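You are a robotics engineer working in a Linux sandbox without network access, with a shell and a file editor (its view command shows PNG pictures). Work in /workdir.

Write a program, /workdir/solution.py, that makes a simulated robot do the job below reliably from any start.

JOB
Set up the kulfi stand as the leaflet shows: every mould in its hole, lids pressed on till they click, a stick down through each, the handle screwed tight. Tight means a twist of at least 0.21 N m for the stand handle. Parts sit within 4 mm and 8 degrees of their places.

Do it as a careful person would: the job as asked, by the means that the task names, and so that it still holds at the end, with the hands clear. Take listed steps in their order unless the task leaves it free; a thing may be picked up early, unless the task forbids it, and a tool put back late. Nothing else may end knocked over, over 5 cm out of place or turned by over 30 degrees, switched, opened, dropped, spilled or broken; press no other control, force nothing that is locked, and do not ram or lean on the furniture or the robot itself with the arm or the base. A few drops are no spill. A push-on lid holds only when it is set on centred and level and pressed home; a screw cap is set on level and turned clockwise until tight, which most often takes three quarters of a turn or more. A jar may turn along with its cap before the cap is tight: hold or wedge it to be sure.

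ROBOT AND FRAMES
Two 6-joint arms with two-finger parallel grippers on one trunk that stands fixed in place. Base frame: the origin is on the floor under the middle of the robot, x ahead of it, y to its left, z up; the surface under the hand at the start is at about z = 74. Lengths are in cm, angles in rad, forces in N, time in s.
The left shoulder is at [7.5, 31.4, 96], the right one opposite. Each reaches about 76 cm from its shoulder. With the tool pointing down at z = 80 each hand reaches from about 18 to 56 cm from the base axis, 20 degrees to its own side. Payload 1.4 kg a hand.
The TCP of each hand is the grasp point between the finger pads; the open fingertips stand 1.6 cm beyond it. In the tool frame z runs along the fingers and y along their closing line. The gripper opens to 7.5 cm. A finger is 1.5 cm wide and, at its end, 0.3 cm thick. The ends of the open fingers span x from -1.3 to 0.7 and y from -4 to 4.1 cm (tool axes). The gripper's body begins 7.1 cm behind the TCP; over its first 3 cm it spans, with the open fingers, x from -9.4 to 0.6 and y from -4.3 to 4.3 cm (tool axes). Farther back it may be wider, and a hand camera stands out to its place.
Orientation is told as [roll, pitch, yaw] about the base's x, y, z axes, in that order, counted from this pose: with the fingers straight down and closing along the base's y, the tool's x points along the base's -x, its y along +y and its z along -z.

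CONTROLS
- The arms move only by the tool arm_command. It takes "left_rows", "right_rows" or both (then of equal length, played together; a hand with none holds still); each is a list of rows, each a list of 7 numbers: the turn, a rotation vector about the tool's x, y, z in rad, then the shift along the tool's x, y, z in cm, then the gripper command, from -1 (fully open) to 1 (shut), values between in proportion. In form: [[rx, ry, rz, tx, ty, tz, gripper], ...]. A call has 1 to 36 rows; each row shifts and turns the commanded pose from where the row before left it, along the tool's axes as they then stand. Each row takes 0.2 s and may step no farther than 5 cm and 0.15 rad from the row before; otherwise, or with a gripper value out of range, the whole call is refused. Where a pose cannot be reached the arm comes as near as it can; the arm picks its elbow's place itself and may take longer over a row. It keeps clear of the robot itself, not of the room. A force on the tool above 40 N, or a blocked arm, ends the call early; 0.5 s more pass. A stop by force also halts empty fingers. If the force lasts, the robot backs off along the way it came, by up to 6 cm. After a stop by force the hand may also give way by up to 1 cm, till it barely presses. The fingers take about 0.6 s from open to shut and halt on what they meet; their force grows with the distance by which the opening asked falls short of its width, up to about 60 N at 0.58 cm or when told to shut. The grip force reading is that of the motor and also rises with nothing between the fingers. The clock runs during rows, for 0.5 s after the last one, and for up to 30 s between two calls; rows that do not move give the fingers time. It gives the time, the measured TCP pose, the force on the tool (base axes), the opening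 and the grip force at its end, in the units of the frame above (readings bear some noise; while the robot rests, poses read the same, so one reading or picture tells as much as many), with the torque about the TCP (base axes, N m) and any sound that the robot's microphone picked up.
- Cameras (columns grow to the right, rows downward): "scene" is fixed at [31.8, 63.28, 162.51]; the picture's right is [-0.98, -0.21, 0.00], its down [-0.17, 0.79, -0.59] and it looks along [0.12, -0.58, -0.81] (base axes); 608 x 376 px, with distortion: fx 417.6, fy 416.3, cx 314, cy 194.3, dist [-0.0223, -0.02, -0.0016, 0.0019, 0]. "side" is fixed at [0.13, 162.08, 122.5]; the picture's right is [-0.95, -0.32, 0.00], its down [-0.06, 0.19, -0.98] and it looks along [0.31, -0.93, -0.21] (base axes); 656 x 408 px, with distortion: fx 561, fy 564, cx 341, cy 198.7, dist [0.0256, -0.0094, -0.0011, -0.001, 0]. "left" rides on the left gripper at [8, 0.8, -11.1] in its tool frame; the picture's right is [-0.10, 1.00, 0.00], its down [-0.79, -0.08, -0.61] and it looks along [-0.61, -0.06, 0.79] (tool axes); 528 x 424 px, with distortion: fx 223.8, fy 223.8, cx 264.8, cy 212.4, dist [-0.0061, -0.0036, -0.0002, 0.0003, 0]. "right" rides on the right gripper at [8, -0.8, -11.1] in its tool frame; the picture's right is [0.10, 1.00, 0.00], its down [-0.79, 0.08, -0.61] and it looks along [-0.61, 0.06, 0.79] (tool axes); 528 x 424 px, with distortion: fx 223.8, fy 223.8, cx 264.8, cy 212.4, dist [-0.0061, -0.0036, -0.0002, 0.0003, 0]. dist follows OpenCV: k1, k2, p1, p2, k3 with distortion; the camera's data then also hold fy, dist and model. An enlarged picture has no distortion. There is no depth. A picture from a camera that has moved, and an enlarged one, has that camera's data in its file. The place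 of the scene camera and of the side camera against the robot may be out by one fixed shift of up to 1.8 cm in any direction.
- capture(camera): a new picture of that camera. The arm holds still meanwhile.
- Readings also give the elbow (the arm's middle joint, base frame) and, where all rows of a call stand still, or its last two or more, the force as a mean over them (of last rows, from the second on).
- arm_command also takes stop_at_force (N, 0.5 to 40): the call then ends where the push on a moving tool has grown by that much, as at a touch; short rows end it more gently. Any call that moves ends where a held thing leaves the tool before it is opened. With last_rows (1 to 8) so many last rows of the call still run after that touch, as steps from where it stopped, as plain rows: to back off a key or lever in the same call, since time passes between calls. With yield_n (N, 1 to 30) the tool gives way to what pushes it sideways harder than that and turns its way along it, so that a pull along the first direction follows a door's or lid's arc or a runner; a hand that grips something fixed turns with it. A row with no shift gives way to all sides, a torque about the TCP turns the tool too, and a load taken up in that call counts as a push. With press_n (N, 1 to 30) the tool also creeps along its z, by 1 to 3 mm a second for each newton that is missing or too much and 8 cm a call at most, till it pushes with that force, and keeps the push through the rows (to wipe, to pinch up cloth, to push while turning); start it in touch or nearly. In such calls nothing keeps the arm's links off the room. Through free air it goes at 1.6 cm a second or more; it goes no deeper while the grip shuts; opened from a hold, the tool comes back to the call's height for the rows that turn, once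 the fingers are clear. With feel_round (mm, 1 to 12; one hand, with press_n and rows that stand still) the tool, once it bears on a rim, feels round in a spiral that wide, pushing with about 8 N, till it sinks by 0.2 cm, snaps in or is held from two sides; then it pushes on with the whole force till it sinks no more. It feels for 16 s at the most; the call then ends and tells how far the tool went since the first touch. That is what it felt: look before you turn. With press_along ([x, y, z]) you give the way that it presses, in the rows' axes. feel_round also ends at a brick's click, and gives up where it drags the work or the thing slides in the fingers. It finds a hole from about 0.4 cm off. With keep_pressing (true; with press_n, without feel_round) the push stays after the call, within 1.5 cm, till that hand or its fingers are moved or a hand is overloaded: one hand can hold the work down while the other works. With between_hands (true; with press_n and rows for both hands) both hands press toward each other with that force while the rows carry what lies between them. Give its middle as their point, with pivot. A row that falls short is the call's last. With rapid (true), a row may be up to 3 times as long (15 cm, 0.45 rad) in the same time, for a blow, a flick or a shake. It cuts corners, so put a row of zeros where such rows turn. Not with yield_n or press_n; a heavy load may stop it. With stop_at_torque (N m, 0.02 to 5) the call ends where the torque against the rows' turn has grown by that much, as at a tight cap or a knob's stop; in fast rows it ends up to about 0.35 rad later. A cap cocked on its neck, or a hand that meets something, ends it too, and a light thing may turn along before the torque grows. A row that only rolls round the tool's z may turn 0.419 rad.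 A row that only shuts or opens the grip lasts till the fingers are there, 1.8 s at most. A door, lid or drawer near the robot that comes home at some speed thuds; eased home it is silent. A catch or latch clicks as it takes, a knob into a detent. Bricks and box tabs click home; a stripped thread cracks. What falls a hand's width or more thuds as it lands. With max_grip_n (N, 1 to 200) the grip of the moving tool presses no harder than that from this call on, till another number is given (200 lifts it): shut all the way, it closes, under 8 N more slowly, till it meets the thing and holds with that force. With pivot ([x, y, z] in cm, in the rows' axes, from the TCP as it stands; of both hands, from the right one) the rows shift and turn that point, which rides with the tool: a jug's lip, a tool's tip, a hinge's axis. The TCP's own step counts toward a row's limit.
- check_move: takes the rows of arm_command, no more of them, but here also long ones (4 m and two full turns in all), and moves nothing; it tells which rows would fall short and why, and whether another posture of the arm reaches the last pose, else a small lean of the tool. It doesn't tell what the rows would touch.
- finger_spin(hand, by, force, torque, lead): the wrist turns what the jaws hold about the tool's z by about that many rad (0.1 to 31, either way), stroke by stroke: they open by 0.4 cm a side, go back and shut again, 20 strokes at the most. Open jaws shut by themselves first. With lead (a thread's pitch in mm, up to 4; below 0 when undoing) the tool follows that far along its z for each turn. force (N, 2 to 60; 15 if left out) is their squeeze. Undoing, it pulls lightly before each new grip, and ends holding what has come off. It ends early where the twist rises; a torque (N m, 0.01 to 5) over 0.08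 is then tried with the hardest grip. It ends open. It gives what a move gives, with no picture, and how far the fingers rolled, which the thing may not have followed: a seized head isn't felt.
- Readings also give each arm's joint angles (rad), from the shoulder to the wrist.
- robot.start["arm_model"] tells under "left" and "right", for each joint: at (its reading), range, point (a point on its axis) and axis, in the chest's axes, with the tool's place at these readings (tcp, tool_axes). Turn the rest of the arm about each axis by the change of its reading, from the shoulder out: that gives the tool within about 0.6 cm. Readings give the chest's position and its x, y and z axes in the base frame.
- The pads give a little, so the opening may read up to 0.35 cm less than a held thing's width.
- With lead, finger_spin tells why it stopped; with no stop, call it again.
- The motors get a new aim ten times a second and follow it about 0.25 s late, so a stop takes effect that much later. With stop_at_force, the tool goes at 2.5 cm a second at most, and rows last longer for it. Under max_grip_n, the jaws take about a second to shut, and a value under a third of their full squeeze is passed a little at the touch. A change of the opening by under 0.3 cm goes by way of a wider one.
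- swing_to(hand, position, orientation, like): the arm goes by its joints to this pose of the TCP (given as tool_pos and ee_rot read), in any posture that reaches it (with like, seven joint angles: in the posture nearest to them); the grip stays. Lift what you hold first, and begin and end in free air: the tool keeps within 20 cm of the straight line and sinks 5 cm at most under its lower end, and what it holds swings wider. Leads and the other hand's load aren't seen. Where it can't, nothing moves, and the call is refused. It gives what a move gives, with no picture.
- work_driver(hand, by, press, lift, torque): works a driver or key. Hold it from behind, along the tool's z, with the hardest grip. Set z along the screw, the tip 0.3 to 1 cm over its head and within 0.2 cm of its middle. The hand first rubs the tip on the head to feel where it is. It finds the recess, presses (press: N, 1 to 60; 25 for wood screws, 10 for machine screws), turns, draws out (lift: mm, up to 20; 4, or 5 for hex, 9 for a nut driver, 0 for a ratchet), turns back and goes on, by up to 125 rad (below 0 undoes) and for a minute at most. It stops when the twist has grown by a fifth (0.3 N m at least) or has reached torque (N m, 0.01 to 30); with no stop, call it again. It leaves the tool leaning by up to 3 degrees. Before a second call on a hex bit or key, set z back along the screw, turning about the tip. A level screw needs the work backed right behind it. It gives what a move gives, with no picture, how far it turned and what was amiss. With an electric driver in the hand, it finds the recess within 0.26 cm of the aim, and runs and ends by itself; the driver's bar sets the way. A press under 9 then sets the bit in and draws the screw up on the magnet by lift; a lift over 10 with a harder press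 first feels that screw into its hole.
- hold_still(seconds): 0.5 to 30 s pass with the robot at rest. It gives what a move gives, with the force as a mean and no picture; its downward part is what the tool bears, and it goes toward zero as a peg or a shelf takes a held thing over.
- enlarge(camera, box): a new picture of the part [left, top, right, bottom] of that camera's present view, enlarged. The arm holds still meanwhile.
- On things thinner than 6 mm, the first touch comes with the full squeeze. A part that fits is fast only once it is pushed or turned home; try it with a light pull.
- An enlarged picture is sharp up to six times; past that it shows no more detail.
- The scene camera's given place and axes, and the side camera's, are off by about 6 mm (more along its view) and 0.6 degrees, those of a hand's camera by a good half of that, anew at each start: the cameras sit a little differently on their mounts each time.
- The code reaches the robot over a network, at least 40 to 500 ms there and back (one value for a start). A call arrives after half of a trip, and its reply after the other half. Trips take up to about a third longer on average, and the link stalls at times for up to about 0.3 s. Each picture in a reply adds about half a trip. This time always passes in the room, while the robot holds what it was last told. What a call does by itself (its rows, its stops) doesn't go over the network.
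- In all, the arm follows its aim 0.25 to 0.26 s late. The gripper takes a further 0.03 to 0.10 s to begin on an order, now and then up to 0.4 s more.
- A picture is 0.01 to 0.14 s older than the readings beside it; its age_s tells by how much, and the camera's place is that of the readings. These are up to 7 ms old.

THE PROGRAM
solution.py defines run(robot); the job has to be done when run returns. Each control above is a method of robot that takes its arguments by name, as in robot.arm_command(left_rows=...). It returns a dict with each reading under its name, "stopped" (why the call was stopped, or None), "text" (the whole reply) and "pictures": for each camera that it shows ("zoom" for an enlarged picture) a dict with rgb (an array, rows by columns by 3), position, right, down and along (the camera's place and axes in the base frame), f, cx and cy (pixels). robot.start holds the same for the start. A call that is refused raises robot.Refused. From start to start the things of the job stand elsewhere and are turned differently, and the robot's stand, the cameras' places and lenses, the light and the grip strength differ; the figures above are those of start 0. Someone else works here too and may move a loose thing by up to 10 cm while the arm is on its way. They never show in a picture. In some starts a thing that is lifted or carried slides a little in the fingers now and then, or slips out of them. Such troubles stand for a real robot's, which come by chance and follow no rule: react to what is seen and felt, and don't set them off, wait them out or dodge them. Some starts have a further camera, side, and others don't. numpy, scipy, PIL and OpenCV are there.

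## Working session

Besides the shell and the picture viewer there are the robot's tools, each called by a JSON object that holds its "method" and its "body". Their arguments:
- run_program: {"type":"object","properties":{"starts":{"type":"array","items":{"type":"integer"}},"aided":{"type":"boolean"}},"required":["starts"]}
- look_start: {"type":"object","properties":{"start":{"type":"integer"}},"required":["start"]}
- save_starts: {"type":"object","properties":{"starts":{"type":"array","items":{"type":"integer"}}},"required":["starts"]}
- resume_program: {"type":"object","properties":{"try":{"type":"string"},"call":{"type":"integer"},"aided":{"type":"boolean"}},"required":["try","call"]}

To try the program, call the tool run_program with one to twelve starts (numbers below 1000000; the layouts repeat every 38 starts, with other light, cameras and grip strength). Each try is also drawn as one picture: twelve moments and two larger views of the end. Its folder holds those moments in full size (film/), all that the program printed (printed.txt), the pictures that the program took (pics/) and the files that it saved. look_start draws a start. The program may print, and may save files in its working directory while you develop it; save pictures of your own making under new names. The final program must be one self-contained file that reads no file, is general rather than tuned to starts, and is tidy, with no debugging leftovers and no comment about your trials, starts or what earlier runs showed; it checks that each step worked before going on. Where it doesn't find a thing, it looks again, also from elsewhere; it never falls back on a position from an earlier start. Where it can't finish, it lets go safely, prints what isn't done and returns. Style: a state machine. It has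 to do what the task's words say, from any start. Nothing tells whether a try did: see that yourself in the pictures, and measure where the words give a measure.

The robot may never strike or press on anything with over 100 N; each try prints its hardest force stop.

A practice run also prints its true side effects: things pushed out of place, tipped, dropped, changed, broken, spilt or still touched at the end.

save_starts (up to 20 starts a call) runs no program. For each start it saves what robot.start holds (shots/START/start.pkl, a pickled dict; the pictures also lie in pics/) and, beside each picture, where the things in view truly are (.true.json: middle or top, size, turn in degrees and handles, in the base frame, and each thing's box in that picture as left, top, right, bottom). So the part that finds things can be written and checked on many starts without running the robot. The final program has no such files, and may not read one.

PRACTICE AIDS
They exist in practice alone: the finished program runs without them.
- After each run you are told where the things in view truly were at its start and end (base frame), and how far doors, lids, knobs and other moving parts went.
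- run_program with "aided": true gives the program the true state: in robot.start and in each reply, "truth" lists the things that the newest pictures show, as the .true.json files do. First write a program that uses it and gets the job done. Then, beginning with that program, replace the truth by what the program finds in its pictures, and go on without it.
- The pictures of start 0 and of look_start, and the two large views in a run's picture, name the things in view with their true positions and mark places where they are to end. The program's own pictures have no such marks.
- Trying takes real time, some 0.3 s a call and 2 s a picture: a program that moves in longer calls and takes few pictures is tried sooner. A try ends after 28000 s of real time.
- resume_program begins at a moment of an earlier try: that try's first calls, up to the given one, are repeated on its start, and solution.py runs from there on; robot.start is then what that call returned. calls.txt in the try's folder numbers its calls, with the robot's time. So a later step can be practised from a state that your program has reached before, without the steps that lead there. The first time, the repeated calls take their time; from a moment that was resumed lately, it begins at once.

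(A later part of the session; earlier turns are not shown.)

{"method": "run_program", "body": {"starts": [69,70,71,72,73,74,75,76,77,78,79,80]}}

```text
start 69: the program ran to its end; ended at 1018 s after 640 calls; force stops 0; side effects: none; picture: runs/030_start69/film.png
truly, at the start (base frame, cm): kulfi stand middle [50.3, 7.2, 78.1], turned -87.0 degrees; holder plate middle [55.9, -25.9, 76.0], turned -70.0 degrees; kulfi mould middle [36.5, 40.2, 79.6], turned -90.0 degrees; kulfi mould middle [36.5, 32.0, 79.6], turned -90.0 degrees; kulfi mould middle [36.5, 23.8, 79.6], turned -90.0 degrees; kulfi mould middle [45.0, 40.2, 79.6], turned -90.0 degrees; kulfi mould middle [45.0, 32.0, 79.6], turned -90.0 degrees; kulfi mould middle [45.0, 23.8, 79.6], turned -90.0 degrees; bamboo stick middle [54.3, 42.2, 81.7], turned -90.0 degrees; bamboo stick middle [54.7, 38.0, 81.7], turned -90.0 degrees; bamboo stick middle [54.5, 34.0, 81.7], turned -90.0 degrees; bamboo stick middle [54.5, 30.0, 81.7], turned -90.0 degrees; bamboo stick middle [54.3, 26.0, 81.7], turned -90.0 degrees; bamboo stick middle [54.3, 22.2, 81.7], turned -90.0 degrees; mould lid middle [36.5, -10.3, 76.2], turned -84.0 degrees; mould lid middle [37.4, -18.0, 76.2], turned -84.0 degrees
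truly, at the end (base frame, cm): kulfi stand middle [39.2, 5.5, 78.1], turned -85.0 degrees; holder plate middle [39.3, 5.5, 80.0], turned -26.0 degrees; kulfi mould middle [44.2, 8.8, 78.7], turned -174.0 degrees; kulfi mould middle [44.6, 3.0, 78.7], turned -132.0 degrees; kulfi mould middle [39.7, -0.4, 78.7], turned -70.0 degrees; kulfi mould middle [33.8, 8.2, 78.7], turned -154.0 degrees; kulfi mould middle [34.4, 2.2, 78.7], turned -137.0 degrees; kulfi mould middle [38.9, 11.5, 78.7], turned -110.0 degrees; bamboo stick middle [33.8, 8.3, 81.1], turned -143.0 degrees; bamboo stick middle [38.9, 11.5, 81.1], turned -130.0 degrees; bamboo stick middle [34.4, 2.1, 81.1], turned -140.0 degrees; bamboo stick middle [44.3, 8.7, 81.1], turned -140.0 degrees; bamboo stick middle [39.8, -0.5, 81.1], turned -127.0 degrees; bamboo stick middle [44.6, 3.0, 81.1], turned -114.0 degrees; mould lid middle [33.8, 8.2, 83.1], turned -62.0 degrees; mould lid middle [44.6, 3.0, 83.1], turned -45.0 degrees
pick: the lid is not where it should be
the stand is set up; the handle bore a twist of 0.46 N m

start 70: the program ran to its end; ended at 1256 s after 653 calls; force stops 0; side effects: none; picture: runs/030_start70/film.png
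truly, at the start (base frame, cm): kulfi stand middle [51.6, 7.1, 78.1], turned -90.0 degrees; holder plate middle [55.1, -27.9, 76.0], turned -81.0 degrees; kulfi mould middle [36.5, 40.2, 79.6], turned -90.0 degrees; kulfi mould middle [36.5, 32.0, 79.6], turned -90.0 degrees; kulfi mould middle [36.5, 23.8, 79.6], turned -90.0 degrees; kulfi mould middle [45.0, 40.2, 79.6], turned -90.0 degrees; kulfi mould middle [45.0, 32.0, 79.6], turned -90.0 degrees; kulfi mould middle [45.0, 23.8, 79.6], turned -90.0 degrees; bamboo stick middle [54.3, 42.2, 81.7], turned -90.0 degrees; bamboo stick middle [54.7, 38.0, 81.7], turned -90.0 degrees; bamboo stick middle [54.5, 34.0, 81.7], turned -90.0 degrees; bamboo stick middle [54.5, 30.0, 81.7], turned -90.0 degrees; bamboo stick middle [54.3, 26.0, 81.7], turned -90.0 degrees; bamboo stick middle [54.3, 22.2, 81.7], turned -90.0 degrees; mould lid middle [39.1, -8.8, 76.2], turned -95.0 degrees; mould lid middle [38.5, -16.6, 76.2], turned -95.0 degrees
truly, at the end (base frame, cm): kulfi stand middle [39.7, 7.1, 78.1], turned -90.0 degrees; holder plate middle [39.7, 7.1, 80.0], turned -34.0 degrees; kulfi mould middle [45.1, 9.7, 78.7], turned 178.0 degrees; kulfi mould middle [44.6, 3.7, 78.7], turned -129.0 degrees; kulfi mould middle [39.3, 1.1, 78.7], turned -70.0 degrees; kulfi mould middle [34.7, 10.5, 78.7], turned 130.0 degrees; kulfi mould middle [34.3, 4.4, 78.7], turned -140.0 degrees; kulfi mould middle [40.1, 13.1, 78.7], turned -108.0 degrees; bamboo stick middle [34.8, 10.5, 81.1], turned -141.0 degrees; bamboo stick middle [40.1, 13.0, 81.1], turned -130.0 degrees; bamboo stick middle [34.4, 4.4, 81.1], turned -139.0 degrees; bamboo stick middle [45.1, 9.7, 81.1], turned -118.0 degrees; bamboo stick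 middle [39.4, 1.1, 81.1], turned -125.0 degrees; bamboo stick middle [44.6, 3.7, 81.1], turned -114.0 degrees; mould lid middle [34.7, 10.5, 83.1], turned -62.0 degrees; mould lid middle [44.6, 3.7, 83.1], turned -67.0 degrees
the stand is set up; the handle bore a twist of 0.45 N m

start 71: the program ran to its end; ended at 1249 s after 705 calls; force stops 0; side effects: none; picture: runs/030_start71/film.png
truly, at the start (base frame, cm): kulfi stand middle [51.4, 7.3, 78.1], turned -93.0 degrees; holder plate middle [51.3, -24.9, 76.0], turned -76.0 degrees; kulfi mould middle [34.4, 40.3, 79.6], turned -88.0 degrees; kulfi mould middle [34.7, 32.2, 79.6], turned -88.0 degrees; kulfi mould middle [35.0, 24.0, 79.6], turned -88.0 degrees; kulfi mould middle [42.9, 40.6, 79.6], turned -88.0 degrees; kulfi mould middle [43.2, 32.4, 79.6], turned -88.0 degrees; kulfi mould middle [43.5, 24.3, 79.6], turned -88.0 degrees; bamboo stick middle [52.1, 42.9, 81.7], turned -88.0 degrees; bamboo stick middle [52.6, 38.8, 81.7], turned -88.0 degrees; bamboo stick middle [52.6, 34.8, 81.7], turned -88.0 degrees; bamboo stick middle [52.8, 30.8, 81.7], turned -88.0 degrees; bamboo stick middle [52.7, 26.7, 81.7], turned -88.0 degrees; bamboo stick middle [52.8, 22.9, 81.7], turned -88.0 degrees; mould lid middle [33.8, -7.3, 76.2], turned -90.0 degrees; mould lid middle [33.8, -15.1, 76.2], turned -90.0 degrees
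truly, at the end (base frame, cm): kulfi stand middle [38.6, 7.5, 78.1], turned -99.0 degrees; holder plate middle [38.7, 7.4, 80.0], turned -31.0 degrees; kulfi mould middle [43.8, 10.4, 78.7], turned 179.0 degrees; kulfi mould middle [43.8, 4.4, 78.7], turned -131.0 degrees; kulfi mould middle [38.5, 1.5, 78.7], turned -63.0 degrees; kulfi mould middle [33.4, 10.5, 78.7], turned -156.0 degrees; kulfi mould middle [33.3, 4.5, 78.7], turned -141.0 degrees; kulfi mould middle [38.7, 13.5, 78.7], turned -113.0 degrees; bamboo stick middle [33.5, 10.5, 81.1], turned -142.0 degrees; bamboo stick middle [38.7, 13.4, 81.1], turned -132.0 degrees; bamboo stick middle [33.3, 4.5, 81.1], turned -144.0 degrees; bamboo stick middle [43.8, 10.2, 81.1], turned -121.0 degrees; bamboo stick middle [38.5, 1.5, 81.1], turned -110.0 degrees; bamboo stick middle [43.7, 4.3, 81.1], turned -117.0 degrees; mould lid middle [33.4, 10.5, 83.1], turned -76.0 degrees; mould lid middle [43.8, 4.4, 83.1], turned -58.0 degrees
pick: the plate slipped out of the right hand
insert: the lid has caught on something
insert: the lid has caught on something
the stand is set up; the handle bore a twist of 0.50 N m

start 72: the program ran to its end; ended at 1013 s after 640 calls; force stops 0; side effects: none; picture: runs/030_start72/film.png
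truly, at the start (base frame, cm): kulfi stand middle [51.6, 6.9, 78.1], turned -86.0 degrees; holder plate middle [50.4, -26.3, 76.0], turned -74.0 degrees; kulfi mould middle [34.9, 39.4, 79.6], turned -87.0 degrees; kulfi mould middle [35.3, 31.2, 79.6], turned -87.0 degrees; kulfi mould middle [35.8, 23.0, 79.6], turned -87.0 degrees; kulfi mould middle [43.4, 39.8, 79.6], turned -87.0 degrees; kulfi mould middle [43.8, 31.6, 79.6], turned -87.0 degrees; kulfi mould middle [44.2, 23.4, 79.6], turned -87.0 degrees; bamboo stick middle [52.6, 42.2, 81.7], turned -87.0 degrees; bamboo stick middle [53.2, 38.1, 81.7], turned -87.0 degrees; bamboo stick middle [53.2, 34.1, 81.7], turned -87.0 degrees; bamboo stick middle [53.4, 30.1, 81.7], turned -87.0 degrees; bamboo stick middle [53.4, 26.0, 81.7], turned -87.0 degrees; bamboo stick middle [53.6, 22.3, 81.7], turned -87.0 degrees; mould lid middle [32.4, -9.1, 76.2], turned -88.0 degrees; mould lid middle [32.6, -16.9, 76.2], turned -88.0 degrees
truly, at the end (base frame, cm): kulfi stand middle [36.7, 5.9, 78.1], turned -85.0 degrees; holder plate middle [36.7, 5.8, 80.0], turned -27.0 degrees; kulfi mould middle [41.8, 9.0, 78.7], turned -176.0 degrees; kulfi mould middle [42.1, 3.1, 78.7], turned -126.0 degrees; kulfi mould middle [37.0, -0.2, 78.7], turned -57.0 degrees; kulfi mould middle [31.4, 8.5, 78.7], turned 148.0 degrees; kulfi mould middle [31.6, 2.5, 78.7], turned -136.0 degrees; kulfi mould middle [36.5, 11.8, 78.7], turned -107.0 degrees; bamboo stick middle [31.4, 8.5, 81.1], turned -144.0 degrees; bamboo stick middle [36.4, 11.7, 81.1], turned -131.0 degrees; bamboo stick middle [31.6, 2.5, 81.1], turned -159.0 degrees; bamboo stick middle [41.8, 8.9, 81.1], turned -116.0 degrees; bamboo stick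 middle [37.0, -0.3, 81.1], turned -121.0 degrees; bamboo stick middle [42.2, 3.1, 81.1], turned -113.0 degrees; mould lid middle [31.4, 8.5, 83.1], turned -69.0 degrees; mould lid middle [42.1, 3.1, 83.1], turned -51.0 degrees
the stand is set up; the handle bore a twist of 0.50 N m

start 73: the program ran to its end; ended at 1053 s after 651 calls; force stops 0; side effects: none; picture: runs/030_start73/film.png
truly, at the start (base frame, cm): kulfi stand middle [48.8, 8.0, 78.1], turned -97.0 degrees; holder plate middle [56.5, -26.5, 76.0], turned -75.0 degrees; kulfi mould middle [38.7, 40.5, 79.6], turned -90.0 degrees; kulfi mould middle [38.7, 32.3, 79.6], turned -90.0 degrees; kulfi mould middle [38.7, 24.1, 79.6], turned -90.0 degrees; kulfi mould middle [47.2, 40.5, 79.6], turned -90.0 degrees; kulfi mould middle [47.2, 32.3, 79.6], turned -90.0 degrees; kulfi mould middle [47.2, 24.1, 79.6], turned -90.0 degrees; bamboo stick middle [56.6, 42.3, 81.7], turned -90.0 degrees; bamboo stick middle [56.8, 38.2, 81.7], turned -90.0 degrees; bamboo stick middle [56.7, 34.2, 81.7], turned -90.0 degrees; bamboo stick middle [56.7, 30.2, 81.7], turned -90.0 degrees; bamboo stick middle [56.5, 26.2, 81.7], turned -90.0 degrees; bamboo stick middle [56.5, 22.4, 81.7], turned -90.0 degrees; mould lid middle [38.8, -9.0, 76.2], turned -89.0 degrees; mould lid middle [38.9, -16.8, 76.2], turned -89.0 degrees
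truly, at the end (base frame, cm): kulfi stand middle [40.1, 6.6, 78.1], turned -97.0 degrees; holder plate middle [40.1, 6.6, 80.0], turned -30.0 degrees; kulfi mould middle [45.3, 9.6, 78.7], turned -175.0 degrees; kulfi mould middle [45.2, 3.7, 78.7], turned -133.0 degrees; kulfi mould middle [40.2, 0.7, 78.7], turned -70.0 degrees; kulfi mould middle [35.0, 9.7, 78.7], turned 140.0 degrees; kulfi mould middle [34.9, 3.6, 78.7], turned -136.0 degrees; kulfi mould middle [40.0, 12.6, 78.7], turned -108.0 degrees; bamboo stick middle [35.0, 9.6, 81.1], turned -139.0 degrees; bamboo stick middle [40.0, 12.6, 81.1], turned -127.0 degrees; bamboo stick middle [34.9, 3.5, 81.1], turned -146.0 degrees; bamboo stick middle [45.3, 9.5, 81.1], turned -118.0 degrees; bamboo stick middle [40.1, 0.6, 81.1], turned -126.0 degrees; bamboo stick middle [45.3, 3.7, 81.1], turned -111.0 degrees; mould lid middle [35.0, 9.7, 83.1], turned -47.0 degrees; mould lid middle [45.2, 3.7, 83.1], turned -48.0 degrees
the stand is set up; the handle bore a twist of 0.60 N m

start 74: the program ran to its end; ended at 1052 s after 656 calls; force stops 0; side effects: none; picture: runs/030_start74/film.png
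truly, at the start (base frame, cm): kulfi stand middle [46.9, 7.6, 78.1], turned -91.0 degrees; holder plate middle [54.5, -25.8, 76.0], turned -70.0 degrees; kulfi mould middle [36.0, 41.2, 79.6], turned -91.0 degrees; kulfi mould middle [35.8, 33.0, 79.6], turned -91.0 degrees; kulfi mould middle [35.6, 24.8, 79.6], turned -91.0 degrees; kulfi mould middle [44.5, 41.0, 79.6], turned -91.0 degrees; kulfi mould middle [44.3, 32.8, 79.6], turned -91.0 degrees; kulfi mould middle [44.1, 24.6, 79.6], turned -91.0 degrees; bamboo stick middle [53.9, 42.7, 81.7], turned -91.0 degrees; bamboo stick middle [54.0, 38.6, 81.7], turned -91.0 degrees; bamboo stick middle [53.9, 34.6, 81.7], turned -91.0 degrees; bamboo stick middle [53.8, 30.6, 81.7], turned -91.0 degrees; bamboo stick middle [53.5, 26.6, 81.7], turned -91.0 degrees; bamboo stick middle [53.4, 22.7, 81.7], turned -91.0 degrees; mould lid middle [35.2, -10.1, 76.2], turned -84.0 degrees; mould lid middle [36.0, -17.8, 76.2], turned -84.0 degrees
truly, at the end (base frame, cm): kulfi stand middle [38.4, 6.0, 78.1], turned -90.0 degrees; holder plate middle [38.4, 6.0, 80.0], turned -25.0 degrees; kulfi mould middle [43.3, 9.5, 78.7], turned 179.0 degrees; kulfi mould middle [43.9, 3.5, 78.7], turned -132.0 degrees; kulfi mould middle [39.0, 0.1, 78.7], turned -63.0 degrees; kulfi mould middle [32.9, 8.6, 78.7], turned 146.0 degrees; kulfi mould middle [37.9, 12.0, 78.7], turned -124.0 degrees; kulfi mould middle [33.5, 2.6, 78.7], turned -123.0 degrees; bamboo stick middle [32.9, 8.6, 81.1], turned -144.0 degrees; bamboo stick middle [37.8, 11.9, 81.1], turned -131.0 degrees; bamboo stick middle [33.5, 2.5, 81.1], turned -146.0 degrees; bamboo stick middle [43.2, 9.4, 81.1], turned -120.0 degrees; bamboo stick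 middle [39.0, 0.0, 81.1], turned -128.0 degrees; bamboo stick middle [43.9, 3.4, 81.1], turned -115.0 degrees; mould lid middle [32.9, 8.6, 83.1], turned -62.0 degrees; mould lid middle [43.9, 3.5, 83.1], turned -43.0 degrees
the stand is set up; the handle bore a twist of 0.45 N m

start 75: the program ran to its end; ended at 1280 s after 636 calls; force stops 0; side effects: none; picture: runs/030_start75/film.png
truly, at the start (base frame, cm): kulfi stand middle [47.6, 6.7, 78.1], turned -89.0 degrees; holder plate middle [53.6, -26.4, 76.0], turned -78.0 degrees; kulfi mould middle [37.2, 39.6, 79.6], turned -90.0 degrees; kulfi mould middle [37.2, 31.4, 79.6], turned -90.0 degrees; kulfi mould middle [37.3, 23.2, 79.6], turned -90.0 degrees; kulfi mould middle [45.7, 39.7, 79.6], turned -90.0 degrees; kulfi mould middle [45.7, 31.5, 79.6], turned -90.0 degrees; kulfi mould middle [45.8, 23.3, 79.6], turned -90.0 degrees; bamboo stick middle [55.0, 41.7, 81.7], turned -90.0 degrees; bamboo stick middle [55.4, 37.5, 81.7], turned -90.0 degrees; bamboo stick middle [55.2, 33.5, 81.7], turned -90.0 degrees; bamboo stick middle [55.2, 29.5, 81.7], turned -90.0 degrees; bamboo stick middle [55.1, 25.4, 81.7], turned -90.0 degrees; bamboo stick middle [55.1, 21.7, 81.7], turned -90.0 degrees; mould lid middle [36.8, -8.0, 76.2], turned -92.0 degrees; mould lid middle [36.5, -15.8, 76.2], turned -92.0 degrees
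truly, at the end (base frame, cm): kulfi stand middle [39.5, 6.7, 78.1], turned -88.0 degrees; holder plate middle [39.6, 6.7, 80.0], turned -32.0 degrees; kulfi mould middle [44.9, 9.5, 78.7], turned -165.0 degrees; kulfi mould middle [44.6, 3.5, 78.7], turned -127.0 degrees; kulfi mould middle [39.3, 0.7, 78.7], turned -78.0 degrees; kulfi mould middle [34.5, 9.8, 78.7], turned 141.0 degrees; kulfi mould middle [34.4, 3.8, 78.7], turned -135.0 degrees; kulfi mould middle [39.8, 12.6, 78.7], turned -106.0 degrees; bamboo stick middle [34.6, 9.7, 81.1], turned -139.0 degrees; bamboo stick middle [39.9, 12.5, 81.1], turned -126.0 degrees; bamboo stick middle [34.5, 3.8, 81.1], turned -136.0 degrees; bamboo stick middle [44.9, 9.4, 81.1], turned -116.0 degrees; bamboo stick middle [39.3, 0.6, 81.1], turned -123.0 degrees; bamboo stick middle [44.7, 3.5, 81.1], turned -112.0 degrees; mould lid middle [34.5, 9.8, 83.1], turned -93.0 degrees; mould lid middle [44.6, 3.5, 83.1], turned -66.0 degrees
not sure that a mould sits in its place
the stand is set up; the handle bore a twist of 0.50 N m

start 76: the program ran to its end; ended at 1218 s after 669 calls; force stops 0; side effects: none; picture: runs/030_start76/film.png
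truly, at the start (base frame, cm): kulfi stand middle [52.1, 5.3, 78.1], turned -90.0 degrees; holder plate middle [54.7, -27.7, 76.0], turned -78.0 degrees; kulfi mould middle [36.2, 39.6, 79.6], turned -89.0 degrees; kulfi mould middle [36.5, 31.5, 79.6], turned -89.0 degrees; kulfi mould middle [36.7, 23.3, 79.6], turned -89.0 degrees; kulfi mould middle [44.7, 39.9, 79.6], turned -89.0 degrees; kulfi mould middle [45.0, 31.7, 79.6], turned -89.0 degrees; kulfi mould middle [45.2, 23.5, 79.6], turned -89.0 degrees; bamboo stick middle [54.0, 42.1, 81.7], turned -89.0 degrees; bamboo stick middle [54.5, 37.9, 81.7], turned -89.0 degrees; bamboo stick middle [54.4, 33.9, 81.7], turned -89.0 degrees; bamboo stick middle [54.5, 29.9, 81.7], turned -89.0 degrees; bamboo stick middle [54.4, 25.9, 81.7], turned -89.0 degrees; bamboo stick middle [54.5, 22.1, 81.7], turned -89.0 degrees; mould lid middle [37.7, -9.5, 76.2], turned -92.0 degrees; mould lid middle [37.5, -17.3, 76.2], turned -92.0 degrees
truly, at the end (base frame, cm): kulfi stand middle [40.2, 5.7, 78.1], turned -85.0 degrees; holder plate middle [40.3, 5.7, 80.0], turned -22.0 degrees; kulfi mould middle [45.0, 9.3, 78.7], turned -170.0 degrees; kulfi mould middle [45.9, 3.4, 78.7], turned -123.0 degrees; kulfi mould middle [41.1, -0.2, 78.7], turned -53.0 degrees; kulfi mould middle [34.6, 7.9, 78.7], turned 153.0 degrees; kulfi mould middle [35.6, 2.1, 78.7], turned -132.0 degrees; kulfi mould middle [39.4, 11.6, 78.7], turned -99.0 degrees; bamboo stick middle [34.6, 8.0, 81.1], turned -136.0 degrees; bamboo stick middle [39.5, 11.5, 81.1], turned -134.0 degrees; bamboo stick middle [35.5, 2.0, 81.1], turned -135.0 degrees; bamboo stick middle [45.0, 9.3, 81.1], turned -113.0 degrees; bamboo stick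 middle [41.1, -0.3, 81.1], turned -121.0 degrees; bamboo stick middle [45.9, 3.4, 81.1], turned -108.0 degrees; mould lid middle [34.6, 7.9, 83.1], turned -76.0 degrees; mould lid middle [45.9, 3.4, 83.1], turned -48.0 degrees
the stand is set up; the handle bore a twist of 0.60 N m

start 77: the program ran to its end; ended at 1020 s after 650 calls; force stops 0; side effects: none; picture: runs/030_start77/film.png
truly, at the start (base frame, cm): kulfi stand middle [50.6, 6.5, 78.1], turned -93.0 degrees; holder plate middle [51.3, -28.1, 76.0], turned -82.0 degrees; kulfi mould middle [33.4, 39.2, 79.6], turned -88.0 degrees; kulfi mould middle [33.7, 31.0, 79.6], turned -88.0 degrees; kulfi mould middle [34.0, 22.8, 79.6], turned -88.0 degrees; kulfi mould middle [41.9, 39.5, 79.6], turned -88.0 degrees; kulfi mould middle [42.2, 31.3, 79.6], turned -88.0 degrees; kulfi mould middle [42.5, 23.1, 79.6], turned -88.0 degrees; bamboo stick middle [51.1, 41.8, 81.7], turned -88.0 degrees; bamboo stick middle [51.7, 37.7, 81.7], turned -88.0 degrees; bamboo stick middle [51.6, 33.7, 81.7], turned -88.0 degrees; bamboo stick middle [51.8, 29.7, 81.7], turned -88.0 degrees; bamboo stick middle [52.0, 25.7, 81.7], turned -88.0 degrees; bamboo stick middle [51.9, 21.8, 81.7], turned -88.0 degrees; mould lid middle [35.8, -8.6, 76.2], turned -96.0 degrees; mould lid middle [34.9, -16.4, 76.2], turned -96.0 degrees
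truly, at the end (base frame, cm): kulfi stand middle [37.5, 6.1, 78.1], turned -93.0 degrees; holder plate middle [37.5, 6.1, 80.0], turned -34.0 degrees; kulfi mould middle [42.9, 8.7, 78.7], turned -176.0 degrees; kulfi mould middle [42.5, 2.7, 78.7], turned -130.0 degrees; kulfi mould middle [37.1, 0.1, 78.7], turned -66.0 degrees; kulfi mould middle [32.6, 9.5, 78.7], turned -119.0 degrees; kulfi mould middle [32.2, 3.5, 78.7], turned -134.0 degrees; kulfi mould middle [37.9, 12.1, 78.7], turned -101.0 degrees; bamboo stick middle [32.7, 9.5, 81.1], turned -139.0 degrees; bamboo stick middle [37.8, 12.2, 81.1], turned -126.0 degrees; bamboo stick middle [32.2, 3.5, 81.1], turned -137.0 degrees; bamboo stick middle [43.0, 8.6, 81.1], turned -117.0 degrees; bamboo stick middle [37.1, 0.0, 81.1], turned -125.0 degrees; bamboo stick middle [42.4, 2.8, 81.1], turned -113.0 degrees; mould lid middle [32.6, 9.5, 83.1], turned -45.0 degrees; mould lid middle [42.5, 2.7, 83.1], turned -68.0 degrees
aim: the right hand cannot reach [43.   8.9 86.7]
the stand is set up; the handle bore a twist of 0.46 N m

start 78: the program ran to its end; ended at 1046 s after 642 calls; force stops 0; side effects: none; picture: runs/030_start78/film.png
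truly, at the start (base frame, cm): kulfi stand middle [49.0, 6.8, 78.1], turned -93.0 degrees; holder plate middle [53.8, -26.7, 76.0], turned -73.0 degrees; kulfi mould middle [35.4, 39.1, 79.6], turned -86.0 degrees; kulfi mould middle [36.0, 31.0, 79.6], turned -86.0 degrees; kulfi mould middle [36.7, 22.8, 79.6], turned -86.0 degrees; kulfi mould middle [43.9, 39.8, 79.6], turned -86.0 degrees; kulfi mould middle [44.5, 31.6, 79.6], turned -86.0 degrees; kulfi mould middle [45.2, 23.5, 79.6], turned -86.0 degrees; bamboo stick middle [53.0, 42.5, 81.7], turned -86.0 degrees; bamboo stick middle [53.5, 38.4, 81.7], turned -86.0 degrees; bamboo stick middle [53.8, 34.4, 81.7], turned -86.0 degrees; bamboo stick middle [54.2, 30.4, 81.7], turned -86.0 degrees; bamboo stick middle [54.3, 26.3, 81.7], turned -86.0 degrees; bamboo stick middle [54.6, 22.5, 81.7], turned -86.0 degrees; mould lid middle [35.3, -10.0, 76.2], turned -87.0 degrees; mould lid middle [35.7, -17.8, 76.2], turned -87.0 degrees
truly, at the end (base frame, cm): kulfi stand middle [38.9, 5.0, 78.1], turned -93.0 degrees; holder plate middle [38.9, 5.0, 80.0], turned -26.0 degrees; kulfi mould middle [39.3, -1.0, 78.7], turned -85.0 degrees; kulfi mould middle [44.3, 2.4, 78.7], turned -122.0 degrees; kulfi mould middle [43.9, 8.4, 78.7], turned -141.0 degrees; kulfi mould middle [38.6, 11.0, 78.7], turned -130.0 degrees; kulfi mould middle [34.0, 1.7, 78.7], turned -132.0 degrees; kulfi mould middle [33.5, 7.5, 78.7], turned -124.0 degrees; bamboo stick middle [33.5, 7.6, 81.1], turned -141.0 degrees; bamboo stick middle [38.5, 10.9, 81.1], turned -125.0 degrees; bamboo stick middle [33.9, 1.7, 81.1], turned -135.0 degrees; bamboo stick middle [44.0, 8.3, 81.1], turned -114.0 degrees; bamboo stick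 middle [39.4, -1.0, 81.1], turned -122.0 degrees; bamboo stick middle [44.4, 2.3, 81.1], turned -111.0 degrees; mould lid middle [33.5, 7.5, 83.1], turned -66.0 degrees; mould lid middle [44.3, 2.4, 83.1], turned -48.0 degrees
the stand is set up; the handle bore a twist of 0.59 N m

start 79: the program ran to its end; ended at 1131 s after 683 calls; force stops 0; side effects: none; picture: runs/030_start79/film.png
truly, at the start (base frame, cm): kulfi stand middle [49.7, 7.1, 78.1], turned -97.0 degrees; holder plate middle [51.3, -26.3, 76.0], turned -73.0 degrees; kulfi mould middle [35.3, 40.3, 79.6], turned -88.0 degrees; kulfi mould middle [35.5, 32.1, 79.6], turned -88.0 degrees; kulfi mould middle [35.8, 23.9, 79.6], turned -88.0 degrees; kulfi mould middle [43.8, 40.5, 79.6], turned -88.0 degrees; kulfi mould middle [44.0, 32.3, 79.6], turned -88.0 degrees; kulfi mould middle [44.3, 24.1, 79.6], turned -88.0 degrees; bamboo stick middle [53.0, 42.8, 81.7], turned -88.0 degrees; bamboo stick middle [53.4, 38.6, 81.7], turned -88.0 degrees; bamboo stick middle [53.5, 34.6, 81.7], turned -88.0 degrees; bamboo stick middle [53.6, 30.6, 81.7], turned -88.0 degrees; bamboo stick middle [53.5, 26.6, 81.7], turned -88.0 degrees; bamboo stick middle [53.6, 22.8, 81.7], turned -88.0 degrees; mould lid middle [32.8, -9.6, 76.2], turned -87.0 degrees; mould lid middle [33.3, -17.4, 76.2], turned -87.0 degrees
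truly, at the end (base frame, cm): kulfi stand middle [36.9, 5.9, 78.1], turned -97.0 degrees; holder plate middle [36.9, 5.9, 80.0], turned -26.0 degrees; kulfi mould middle [41.9, 9.3, 78.7], turned -178.0 degrees; kulfi mould middle [42.3, 3.4, 78.7], turned -128.0 degrees; kulfi mould middle [37.3, -0.1, 78.7], turned -60.0 degrees; kulfi mould middle [31.5, 8.6, 78.7], turned 147.0 degrees; kulfi mould middle [32.0, 2.5, 78.7], turned -139.0 degrees; kulfi mould middle [36.5, 11.9, 78.7], turned -110.0 degrees; bamboo stick middle [31.5, 8.7, 81.1], turned -143.0 degrees; bamboo stick middle [36.5, 11.9, 81.1], turned -130.0 degrees; bamboo stick middle [32.0, 2.5, 81.1], turned -141.0 degrees; bamboo stick middle [42.0, 9.3, 81.1], turned -118.0 degrees; bamboo stick middle [37.3, -0.1, 81.1], turned -126.0 degrees; bamboo stick middle [42.4, 3.4, 81.1], turned -114.0 degrees; mould lid middle [31.5, 8.6, 83.1], turned -67.0 degrees; mould lid middle [42.3, 3.4, 83.1], turned -48.0 degrees
pick: the lid is not where it should be
insert: the handle has caught on something
the stand is set up; the handle bore a twist of 0.46 N m

start 80: the program ran to its end; ended at 1159 s after 619 calls; force stops 0; side effects: none; picture: runs/030_start80/film.png
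truly, at the start (base frame, cm): kulfi stand middle [50.6, 8.1, 78.1], turned -93.0 degrees; holder plate middle [54.3, -26.9, 76.0], turned -73.0 degrees; kulfi mould middle [33.5, 40.9, 79.6], turned -91.0 degrees; kulfi mould middle [33.4, 32.8, 79.6], turned -91.0 degrees; kulfi mould middle [33.3, 24.6, 79.6], turned -91.0 degrees; kulfi mould middle [42.0, 40.8, 79.6], turned -91.0 degrees; kulfi mould middle [41.9, 32.6, 79.6], turned -91.0 degrees; kulfi mould middle [41.8, 24.4, 79.6], turned -91.0 degrees; bamboo stick middle [51.4, 42.6, 81.7], turned -91.0 degrees; bamboo stick middle [51.7, 38.5, 81.7], turned -91.0 degrees; bamboo stick middle [51.4, 34.5, 81.7], turned -91.0 degrees; bamboo stick middle [51.5, 30.5, 81.7], turned -91.0 degrees; bamboo stick middle [51.3, 26.5, 81.7], turned -91.0 degrees; bamboo stick middle [51.1, 22.6, 81.7], turned -91.0 degrees; mould lid middle [36.0, -10.0, 76.2], turned -87.0 degrees; mould lid middle [36.4, -17.8, 76.2], turned -87.0 degrees
truly, at the end (base frame, cm): kulfi stand middle [37.2, 6.2, 78.1], turned -94.0 degrees; holder plate middle [37.3, 6.1, 80.0], turned -23.0 degrees; kulfi mould middle [42.1, 9.8, 78.7], turned 178.0 degrees; kulfi mould middle [42.7, 3.9, 78.7], turned -133.0 degrees; kulfi mould middle [38.0, 0.2, 78.7], turned -63.0 degrees; kulfi mould middle [31.7, 8.6, 78.7], turned 142.0 degrees; kulfi mould middle [32.5, 2.6, 78.7], turned -141.0 degrees; kulfi mould middle [36.5, 12.2, 78.7], turned -113.0 degrees; bamboo stick middle [31.7, 8.6, 81.1], turned -146.0 degrees; bamboo stick middle [36.6, 12.1, 81.1], turned -134.0 degrees; bamboo stick middle [32.6, 2.5, 81.1], turned -143.0 degrees; bamboo stick middle [42.1, 9.7, 81.1], turned -122.0 degrees; bamboo stick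 middle [38.0, 0.1, 81.1], turned -129.0 degrees; bamboo stick middle [42.7, 3.8, 81.1], turned -115.0 degrees; mould lid middle [31.7, 8.6, 83.1], turned -64.0 degrees; mould lid middle [42.7, 3.9, 83.1], turned -36.0 degrees
the stand is set up; the handle bore a twist of 0.52 N m
```

```bash
cd /workdir; for s in 69 70 71 72 73 74 75 76 77 78 79 80; do echo "== $s"; grep -E "TROUBLE|found|choose fallen|berth|ASTRAY|Traceback|SLIP|final handle" runs/030_start$s/log.txt | cut -c1-160; grep -c "heard.*\(snap\|click\)" runs/030_start$s/log.txt; done; ls runs/030_start69 runs/030_start69/film
```

```text
== 69
 189  348.8 TROUBLE pick the lid is not where it should be
 203  370.4 found lid 0.89 [ 43.84 -26.77  76.17] [-0.02  0.02  1.  ] 
 640 1017.3 final handle miss 0.01 dz 0.01 tilt 0.3 support 0.79 (132)
6
== 70
 653 1254.5 final handle miss 0.00 dz 0.01 tilt 0.3 support 0.77 (140)
6
== 71
  38  114.0    SLIP plate [ 50.99 -25.05  77.77] 0.0 2.33
  38  114.0 TROUBLE pick the plate slipped out of the right hand
  52  140.0 found plate 0.99 [ 50.4  -25.11  76.  ] [-0. -0.  1.] 
 284  554.8 TROUBLE insert the lid has caught on something
 351  646.4 TROUBLE insert the lid has caught on something
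 705 1247.6 final handle miss 0.01 dz 0.01 tilt 0.3 support 0.75 (134)
6
== 72
 640 1012.8 final handle miss 0.00 dz 0.00 tilt 0.3 support 0.80 (135)
6
== 73
 651 1052.5 final handle miss 0.02 dz 0.02 tilt 0.3 support 0.77 (137)
6
== 74
 656 1051.5 final handle miss 0.02 dz 0.00 tilt 0.3 support 0.77 (134)
6
== 75
 636 1278.1 final handle miss 0.02 dz 0.01 tilt 0.5 support 0.76 (134)
6
== 76
 669 1217.4 final handle miss 0.01 dz -0.00 tilt 0.4 support 0.73 (136)
6
== 77
 195  357.9 TROUBLE aim the right hand cannot reach [43.   8.9 86.7]
 650 1019.4 final handle miss 0.01 dz 0.01 tilt 0.3 support 0.76 (138)
6
== 78
 642 1045.2 final handle miss 0.00 dz -0.00 tilt 0.4 support 0.77 (138)
6
== 79
 195  379.2 TROUBLE pick the lid is not where it should be
 206  393.4 found lid 0.86 [ 38.57 -23.99  76.18] [-0.01  0.02  1.  ] 
 530  873.1 TROUBLE insert the handle has caught on something
 683 1130.7 final handle miss 0.01 dz 0.02 tilt 0.3 support 0.80 (133)
6
== 80
 619 1157.8 final handle miss 0.01 dz -0.00 tilt 0.5 support 0.73 (140)
6
runs/030_start69:
calls.pkl
calls.txt
ck
film
film.png
log.txt
ov
pics
printed.txt
solution.py

runs/030_start69/film:
00_0s.png
01_51s.png
02_95s.png
03_118s.png
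04_173s.png
05_243s.png
06_343s.png
07_474s.png
08_650s.png
09_762s.png
10_893s.png
11_1018s.png
```

View /workdir/runs/030_start71/film.png

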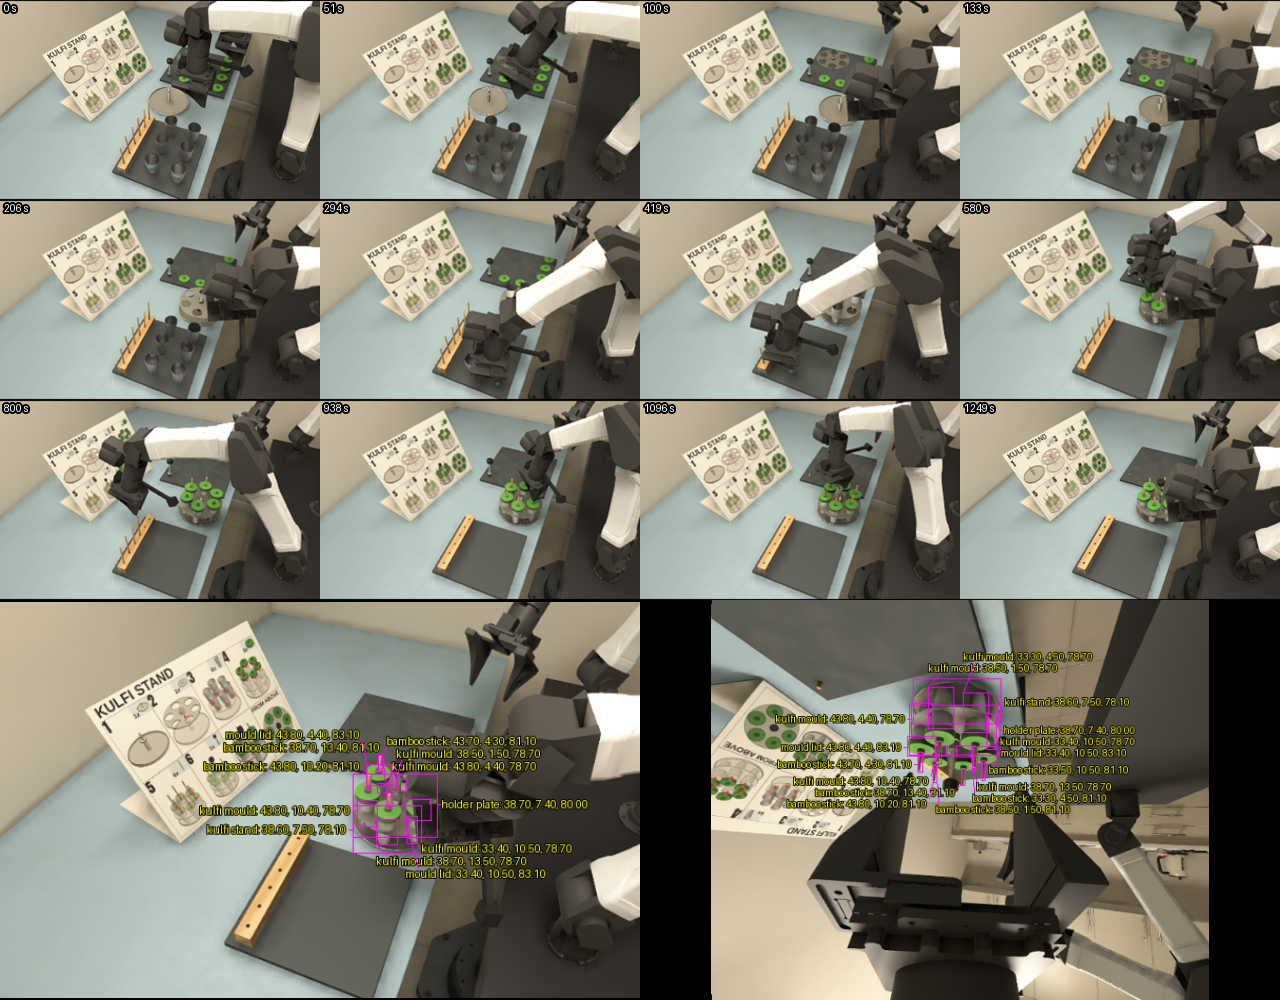

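```bash
cd /workdir; awk '$1>=268 && $1<=362' runs/030_start71/log.txt | grep -vE "guess|settle" | cut -c1-170 | head -120
```

```text
 269  535.2    grip lid 4.9 28.8
 270  536.4 == STATE aim
 270  536.4    stance 0.1 -0.86 [ 0.75  0.96  0.94  1.01  1.47 -0.37] 1.3
 273  540.4    look ['right', 'left'] lid 0.87 group 0.73 lid:0.73 lid:0.87 lid:0.81 wid:0.96 sta:0.51 han:0.79 nar:0.69 mou:0.72 mou:0.75 mou:0.12 mou:0.80 mou:0.72 mou:
 273  540.4    aim lid [ 0.18 -0.27  2.49] tilt 0.8 in hand [ 0.05 -0.01  0.54]
 273  540.4      lower [ 0.18 -0.27  2.49] [0. 0. 0. 0. 0. 0.]
 274  543.2      lower [ 0.16 -0.1   1.28] [ 2.37 -3.2   7.76 -6.95  0.81 -2.96]
 275  544.2      lower [0.   0.06 1.07] [ 3.96  0.08  0.95 -0.38 -1.27 -3.24]
 277  544.2    look ['right', 'left'] lid 0.87 group 0.74 lid:0.74 lid:0.87 lid:0.87 wid:0.97 sta:0.55 han:0.83 mou:0.71 mou:0.80 mou:0.37 mou:0.83 mou:0.75 mou:0.73 pla:
 277  544.2    aim lid [0.06 0.05 1.11] tilt 0.4 in hand [ 0.04 -0.01  0.56]
 277  544.2      lower [0.06 0.05 1.11] [ 3.25 -5.39 13.97 -9.93 -1.22 -0.87]
 278  546.6      lower [-0.1   0.05  0.39] [ 3.54 -3.45 11.71 -8.44 -0.63 -0.64]
 279  547.6      lower [-0.11  0.1   0.21] [  2.95 -10.03   6.97  -1.52   1.9    0.28]
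 280  549.8      lower [-0.05  0.06  0.83] [  1.46 -15.63  21.59 -14.51   3.32   1.53]
 281  550.9      lower [-0.08  0.15  0.6 ] [  0.05 -19.86  28.99 -19.98   2.28   1.43]
 282  551.9      lower [0.08 0.01 0.46] [ -2.21 -19.88  31.01 -21.03   1.9    1.46]
 283  552.8      lower [-0.02 -0.05  0.07] [ -1.71 -20.67  37.69 -26.13   1.84   2.94]
 283  552.8 == STATE insert
 284  554.8    in lid 1.2 [ 0.26  0.08 -0.08] [4.2 2.4 3.5]
 284  554.8 TROUBLE insert the lid has caught on something
 284  554.8 == STATE recover
 286  557.4 == STATE aim
 286  557.4    stance 0.1 -0.86 [ 0.75  0.97  0.92  1.02  1.46 -0.37] 1.24
 289  560.4    look ['right', 'left'] lid 0.86 group 0.73 lid:0.73 lid:0.86 lid:0.83 wid:0.97 sta:0.54 han:0.80 mou:0.73 mou:0.76 mou:0.29 mou:0.84 mou:0.62 mou:0.64 pla:
 289  560.4    aim lid [-0.01  0.04  2.38] tilt 0.3 in hand [0.05 0.   0.54]
 289  560.4      lower [-0.01  0.04  2.38] [0. 0. 0. 0. 0. 0.]
 290  562.9      lower [0.01 0.01 1.28] [-0.89 -6.97 11.13 -7.42 -0.37 -2.69]
 291  563.9      lower [-0.17 -0.16  0.72] [ -1.09 -14.77  26.13 -18.6   -1.22  -4.74]
 293  563.9    look ['right', 'left'] lid 0.90 group 0.74 lid:0.76 lid:0.90 lid:0.87 wid:0.97 sta:0.52 han:0.82 mou:0.72 mou:0.83 mou:0.35 mou:0.82 mou:0.70 mou:0.66 pla:
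 293  563.9    aim lid [-0.18 -0.09  0.67] tilt 0.8 in hand [ 0.05 -0.    0.53]
 293  563.9      lower [-0.18 -0.09  0.67] [ -1.52 -15.94  17.53 -15.02  -1.95  -3.05]
 294  566.2      lower [-0.03  0.04  0.52] [ -1.05 -13.69  12.06 -10.05  -1.19  -3.12]
 295  567.3      lower [0.16 0.08 0.33] [ -2.03 -17.88  25.21 -21.68  -2.34  -3.92]
 296  569.5      lower [0.01 0.   0.82] [ -0.81 -18.21  29.21 -21.48  -0.58  -3.79]
 297  570.5      lower [-0.06 -0.05  0.63] [ -0.5  -13.99  20.11 -13.67   0.07  -3.85]
 298  571.5      lower [0.01 0.07 0.55] [ -0.32  -9.17  14.66 -12.16   0.59  -3.84]
 299  572.4      lower [-0.01  0.07  0.31] [ -0.6   -6.43  17.29 -14.67   1.39  -3.18]
 299  572.4 == STATE insert
 300  574.7    in lid 1.2 [ 0.12  0.05 -0.98] [3.4 2.8 2.5]
 300  574.7 == STATE press_home
 301  576.6    [arm_command] stopped=None ['heard: snap']
 301  576.6    press 8 [ 0.15 -0.01 -1.2 ] [-1.8 -1.9  7.1]
 302  578.6 == STATE release
 304  581.6 == STATE inspect
 306  581.6    look ['right', 'left'] lid 0.71 group 0.71 lid:0.77 lid:0.71 lid:0.73 wid:0.96 sta:0.53 han:0.81 mou:0.73 mou:0.90 mou:0.30 mou:0.76 mou:0.70 mou:0.63 pla:
 306  581.6 seated lid [0.05 0.04 0.02] miss 0.06 tilt 1.0 support 0.71
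 306  581.6 == STATE choose
 306  581.6 choose lid [33.54 -7.03 75.22] right [14. 20. 26. 32.]
 306  581.6    stance 0.1 -0.46 [ 0.69  0.53  2.02  0.34  1.55 -0.03] 0.75
 306  581.6 == STATE pick
 308  587.1    look ['right'] lid 0.76 group 0.00 lid:0.76 lid:0.70 wid:0.77 mou:0.06
 311  592.2    grip lid 4.9 26.4
 312  593.4 == STATE aim
 312  593.4    stance 0.1 -1.0 [ 0.99  0.8   1.24  0.85  1.55 -0.02] 1.36
 315  597.0    look ['right', 'left'] lid 0.84 group 0.72 lid:0.81 lid:0.74 lid:0.66 lid:0.84 wid:0.86 sta:0.62 nar:0.89 mou:0.65 mou:0.71 mou:0.85 mou:0.38 mou:0.79 mou:
 315  597.0    aim lid [ 0.09 -0.16  2.82] tilt 0.9 in hand [-0.07 -0.11  0.42]
 315  597.0      lower [ 0.09 -0.16  2.82] [0. 0. 0. 0. 0. 0.]
 316  599.9      lower [0.1  0.01 1.43] [  2.46  -7.73  22.79 -22.94   2.77   0.25]
 317  600.9      lower [-0.04 -0.01  1.01] [  3.2    0.19  10.89 -11.27   2.1    1.27]
 319  600.9    look ['right', 'left'] lid 0.86 group 0.71 lid:0.82 lid:0.69 lid:0.59 lid:0.86 wid:0.76 sta:0.58 mou:0.61 mou:0.77 mou:0.82 mou:0.76 mou:0.73 pla:0.67
 319  600.9    aim lid [-0.   -0.05  0.99] tilt 0.3 in hand [-0.07 -0.11  0.42]
 319  600.9      lower [-0.   -0.05  0.99] [ 1.86  1.49  5.67 -6.74 -0.55  0.32]
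 320  603.2      lower [ 0.11 -0.08  0.76] [ 2.02  1.58  5.53 -6.71  0.03  0.55]
 321  604.2      lower [-0.12  0.03  0.45] [  3.52  -0.85  11.91 -13.01  -0.89   0.87]
 322  605.2      lower [-0.13  0.08 -0.08] [  1.83  -2.76  14.13 -15.64  -1.43  -0.02]
 323  607.3      lower [ 0.01 -0.03  0.83] [ 0.53 -3.64  5.65 -5.39  0.5  -1.81]
 324  608.5      lower [-0.05  0.09  0.74] [ 1.82 -3.14  3.86 -3.97  3.01 -1.06]
 325  609.5      lower [0.13 0.12 0.7 ] [  0.04  -3.93  12.83 -12.53   1.5   -0.78]
 326  610.5      lower [0.03 0.01 0.37] [ -0.12  -4.62  23.69 -20.49  -0.51  -0.21]
 327  611.5      lower [-0.   -0.03  0.06] [ -0.03  -6.2   24.52 -20.14  -0.9   -0.64]
 327  611.5 == STATE insert
 328  613.6    in lid 1.2 [ 0.07  0.08 -0.88] [0.9 1.  1.7]
 328  613.6 == STATE press_home
 329  615.6    [arm_command] stopped=None ['heard: snap']
 329  615.6    press 8 [ 0.06  0.07 -1.13] [-3.8 -5.5  5.5]
 330  617.6 == STATE release
 332  620.5 == STATE inspect
 334  620.5    look ['right', 'left'] lid 0.72 group 0.70 lid:0.73 lid:0.47 lid:0.37 lid:0.72 wid:0.74 sta:0.57 mou:0.62 mou:0.90 mou:0.61 mou:0.81 mou:0.55 pla:0.67
 334  620.5 seated lid [-0.06  0.02  0.05] miss 0.08 tilt 1.0 support 0.72
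 334  620.5 == STATE choose
 334  620.5 choose lid [41.57 -7.02 75.23] right [14. 20. 26. 32.]
 334  620.5    stance 0.1 -0.49 [ 0.57  0.73  1.67  0.49  1.55 -0.02] 0.79
 334  620.5 == STATE pick
 336  626.1    look ['right'] lid 0.79 group 0.00 lid:0.79 lid:0.66 wid:0.82
 340  632.5    grip lid 4.9 25.6
 341  633.7 == STATE aim
 341  633.7    stance 0.1 -0.79 [0.77 0.69 1.44 0.8  1.67 0.49] 1.08
 344  636.9    look ['right', 'left'] lid 0.92 group 0.75 lid:0.83 lid:0.80 lid:0.68 lid:0.80 lid:0.92 lid:0.81 wid:0.95 sta:0.59 han:0.70 mou:0.79 mou:0.90 mou:0.75 pla:
 344  636.9    aim lid [ 0.03 -0.09  3.17] tilt 0.7 in hand [-0.02 -0.04  0.21]
 344  636.9      lower [ 0.03 -0.09  3.17] [0. 0. 0. 0. 0. 0.]
 345  639.7      lower [-0.07 -0.09  1.23] [ 3.74  0.21 14.2  -9.09  9.05  3.64]
 346  640.7      lower [ 0.05 -0.1   1.02] [ 2.1  -3.23 12.1  -7.82  4.56  2.7 ]
 348  640.7    look ['right', 'left'] lid 0.87 group 0.75 lid:0.78 lid:0.81 lid:0.67 lid:0.85 lid:0.87 lid:0.78 wid:0.95 sta:0.67 han:0.72 mou:0.75 mou:0.90 mou:0.72 pla:
 348  640.7    aim lid [-0.15 -0.09  0.8 ] tilt 0.6 in hand [-0.03 -0.04  0.22]
 348  640.7      lower [-0.15 -0.09  0.8 ] [  1.53  -3.41  15.1  -12.46  -0.9    0.57]
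 349  643.2      lower [-0.11 -0.05  0.67] [ 2.56 -4.36 12.51 -9.66 -0.    1.11]
 350  644.1      lower [0.   0.08 0.32] [  1.7   -3.85  18.12 -19.76  -1.11  -0.45]
 350  644.1 == STATE insert
 351  646.4    in lid 1.2 [ 0.06  0.05 -0.09] [1.7 2.4 6.2]
 351  646.4 TROUBLE insert the lid has caught on something
 351  646.4 == STATE recover
 353  649.0 == STATE aim
 353  649.0    stance 0.1 -0.79 [0.77 0.69 1.44 0.78 1.65 0.48] 1.16
 356  651.3    look ['right', 'left'] lid 0.89 group 0.73 lid:0.82 lid:0.76 lid:0.68 lid:0.77 lid:0.89 lid:0.77 wid:0.95 sta:0.60 han:0.67 mou:0.78 mou:0.87 mou:0.73 pla:
 356  651.3    aim lid [0.07 0.08 3.22] tilt 0.1 in hand [-0.02 -0.04  0.21]
 356  651.3      lower [0.07 0.08 3.22] [0. 0. 0. 0. 0. 0.]
 357  654.1      lower [0.02 0.14 1.66] [ -0.21  -0.4   15.25 -16.03  -0.5    2.46]
 358  655.1      lower [-0.08  0.01  1.  ] [ -1.78   1.36  20.84 -20.83  -1.13   3.21]
 360  655.1    look ['right', 'left'] lid 0.86 group 0.75 lid:0.80 lid:0.81 lid:0.68 lid:0.85 lid:0.86 lid:0.81 wid:0.95 sta:0.56 han:0.71 mou:0.75 mou:0.88 mou:0.72 pla:
 360  655.1    aim lid [-0.06  0.    1.03] tilt 0.2 in hand [-0.02 -0.04  0.22]
 360  655.1      lower [-0.06  0.    1.03] [ -2.23  -1.13  19.62 -19.81  -0.84  -0.62]
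 361  657.5      lower [-0.01 -0.03  0.74] [ -2.21  -1.    20.31 -20.2   -1.09  -0.36]
 362  658.5      lower [-0.04  0.03  0.43] [ -1.5   -1.77  21.21 -21.84  -0.4   -2.66]
```

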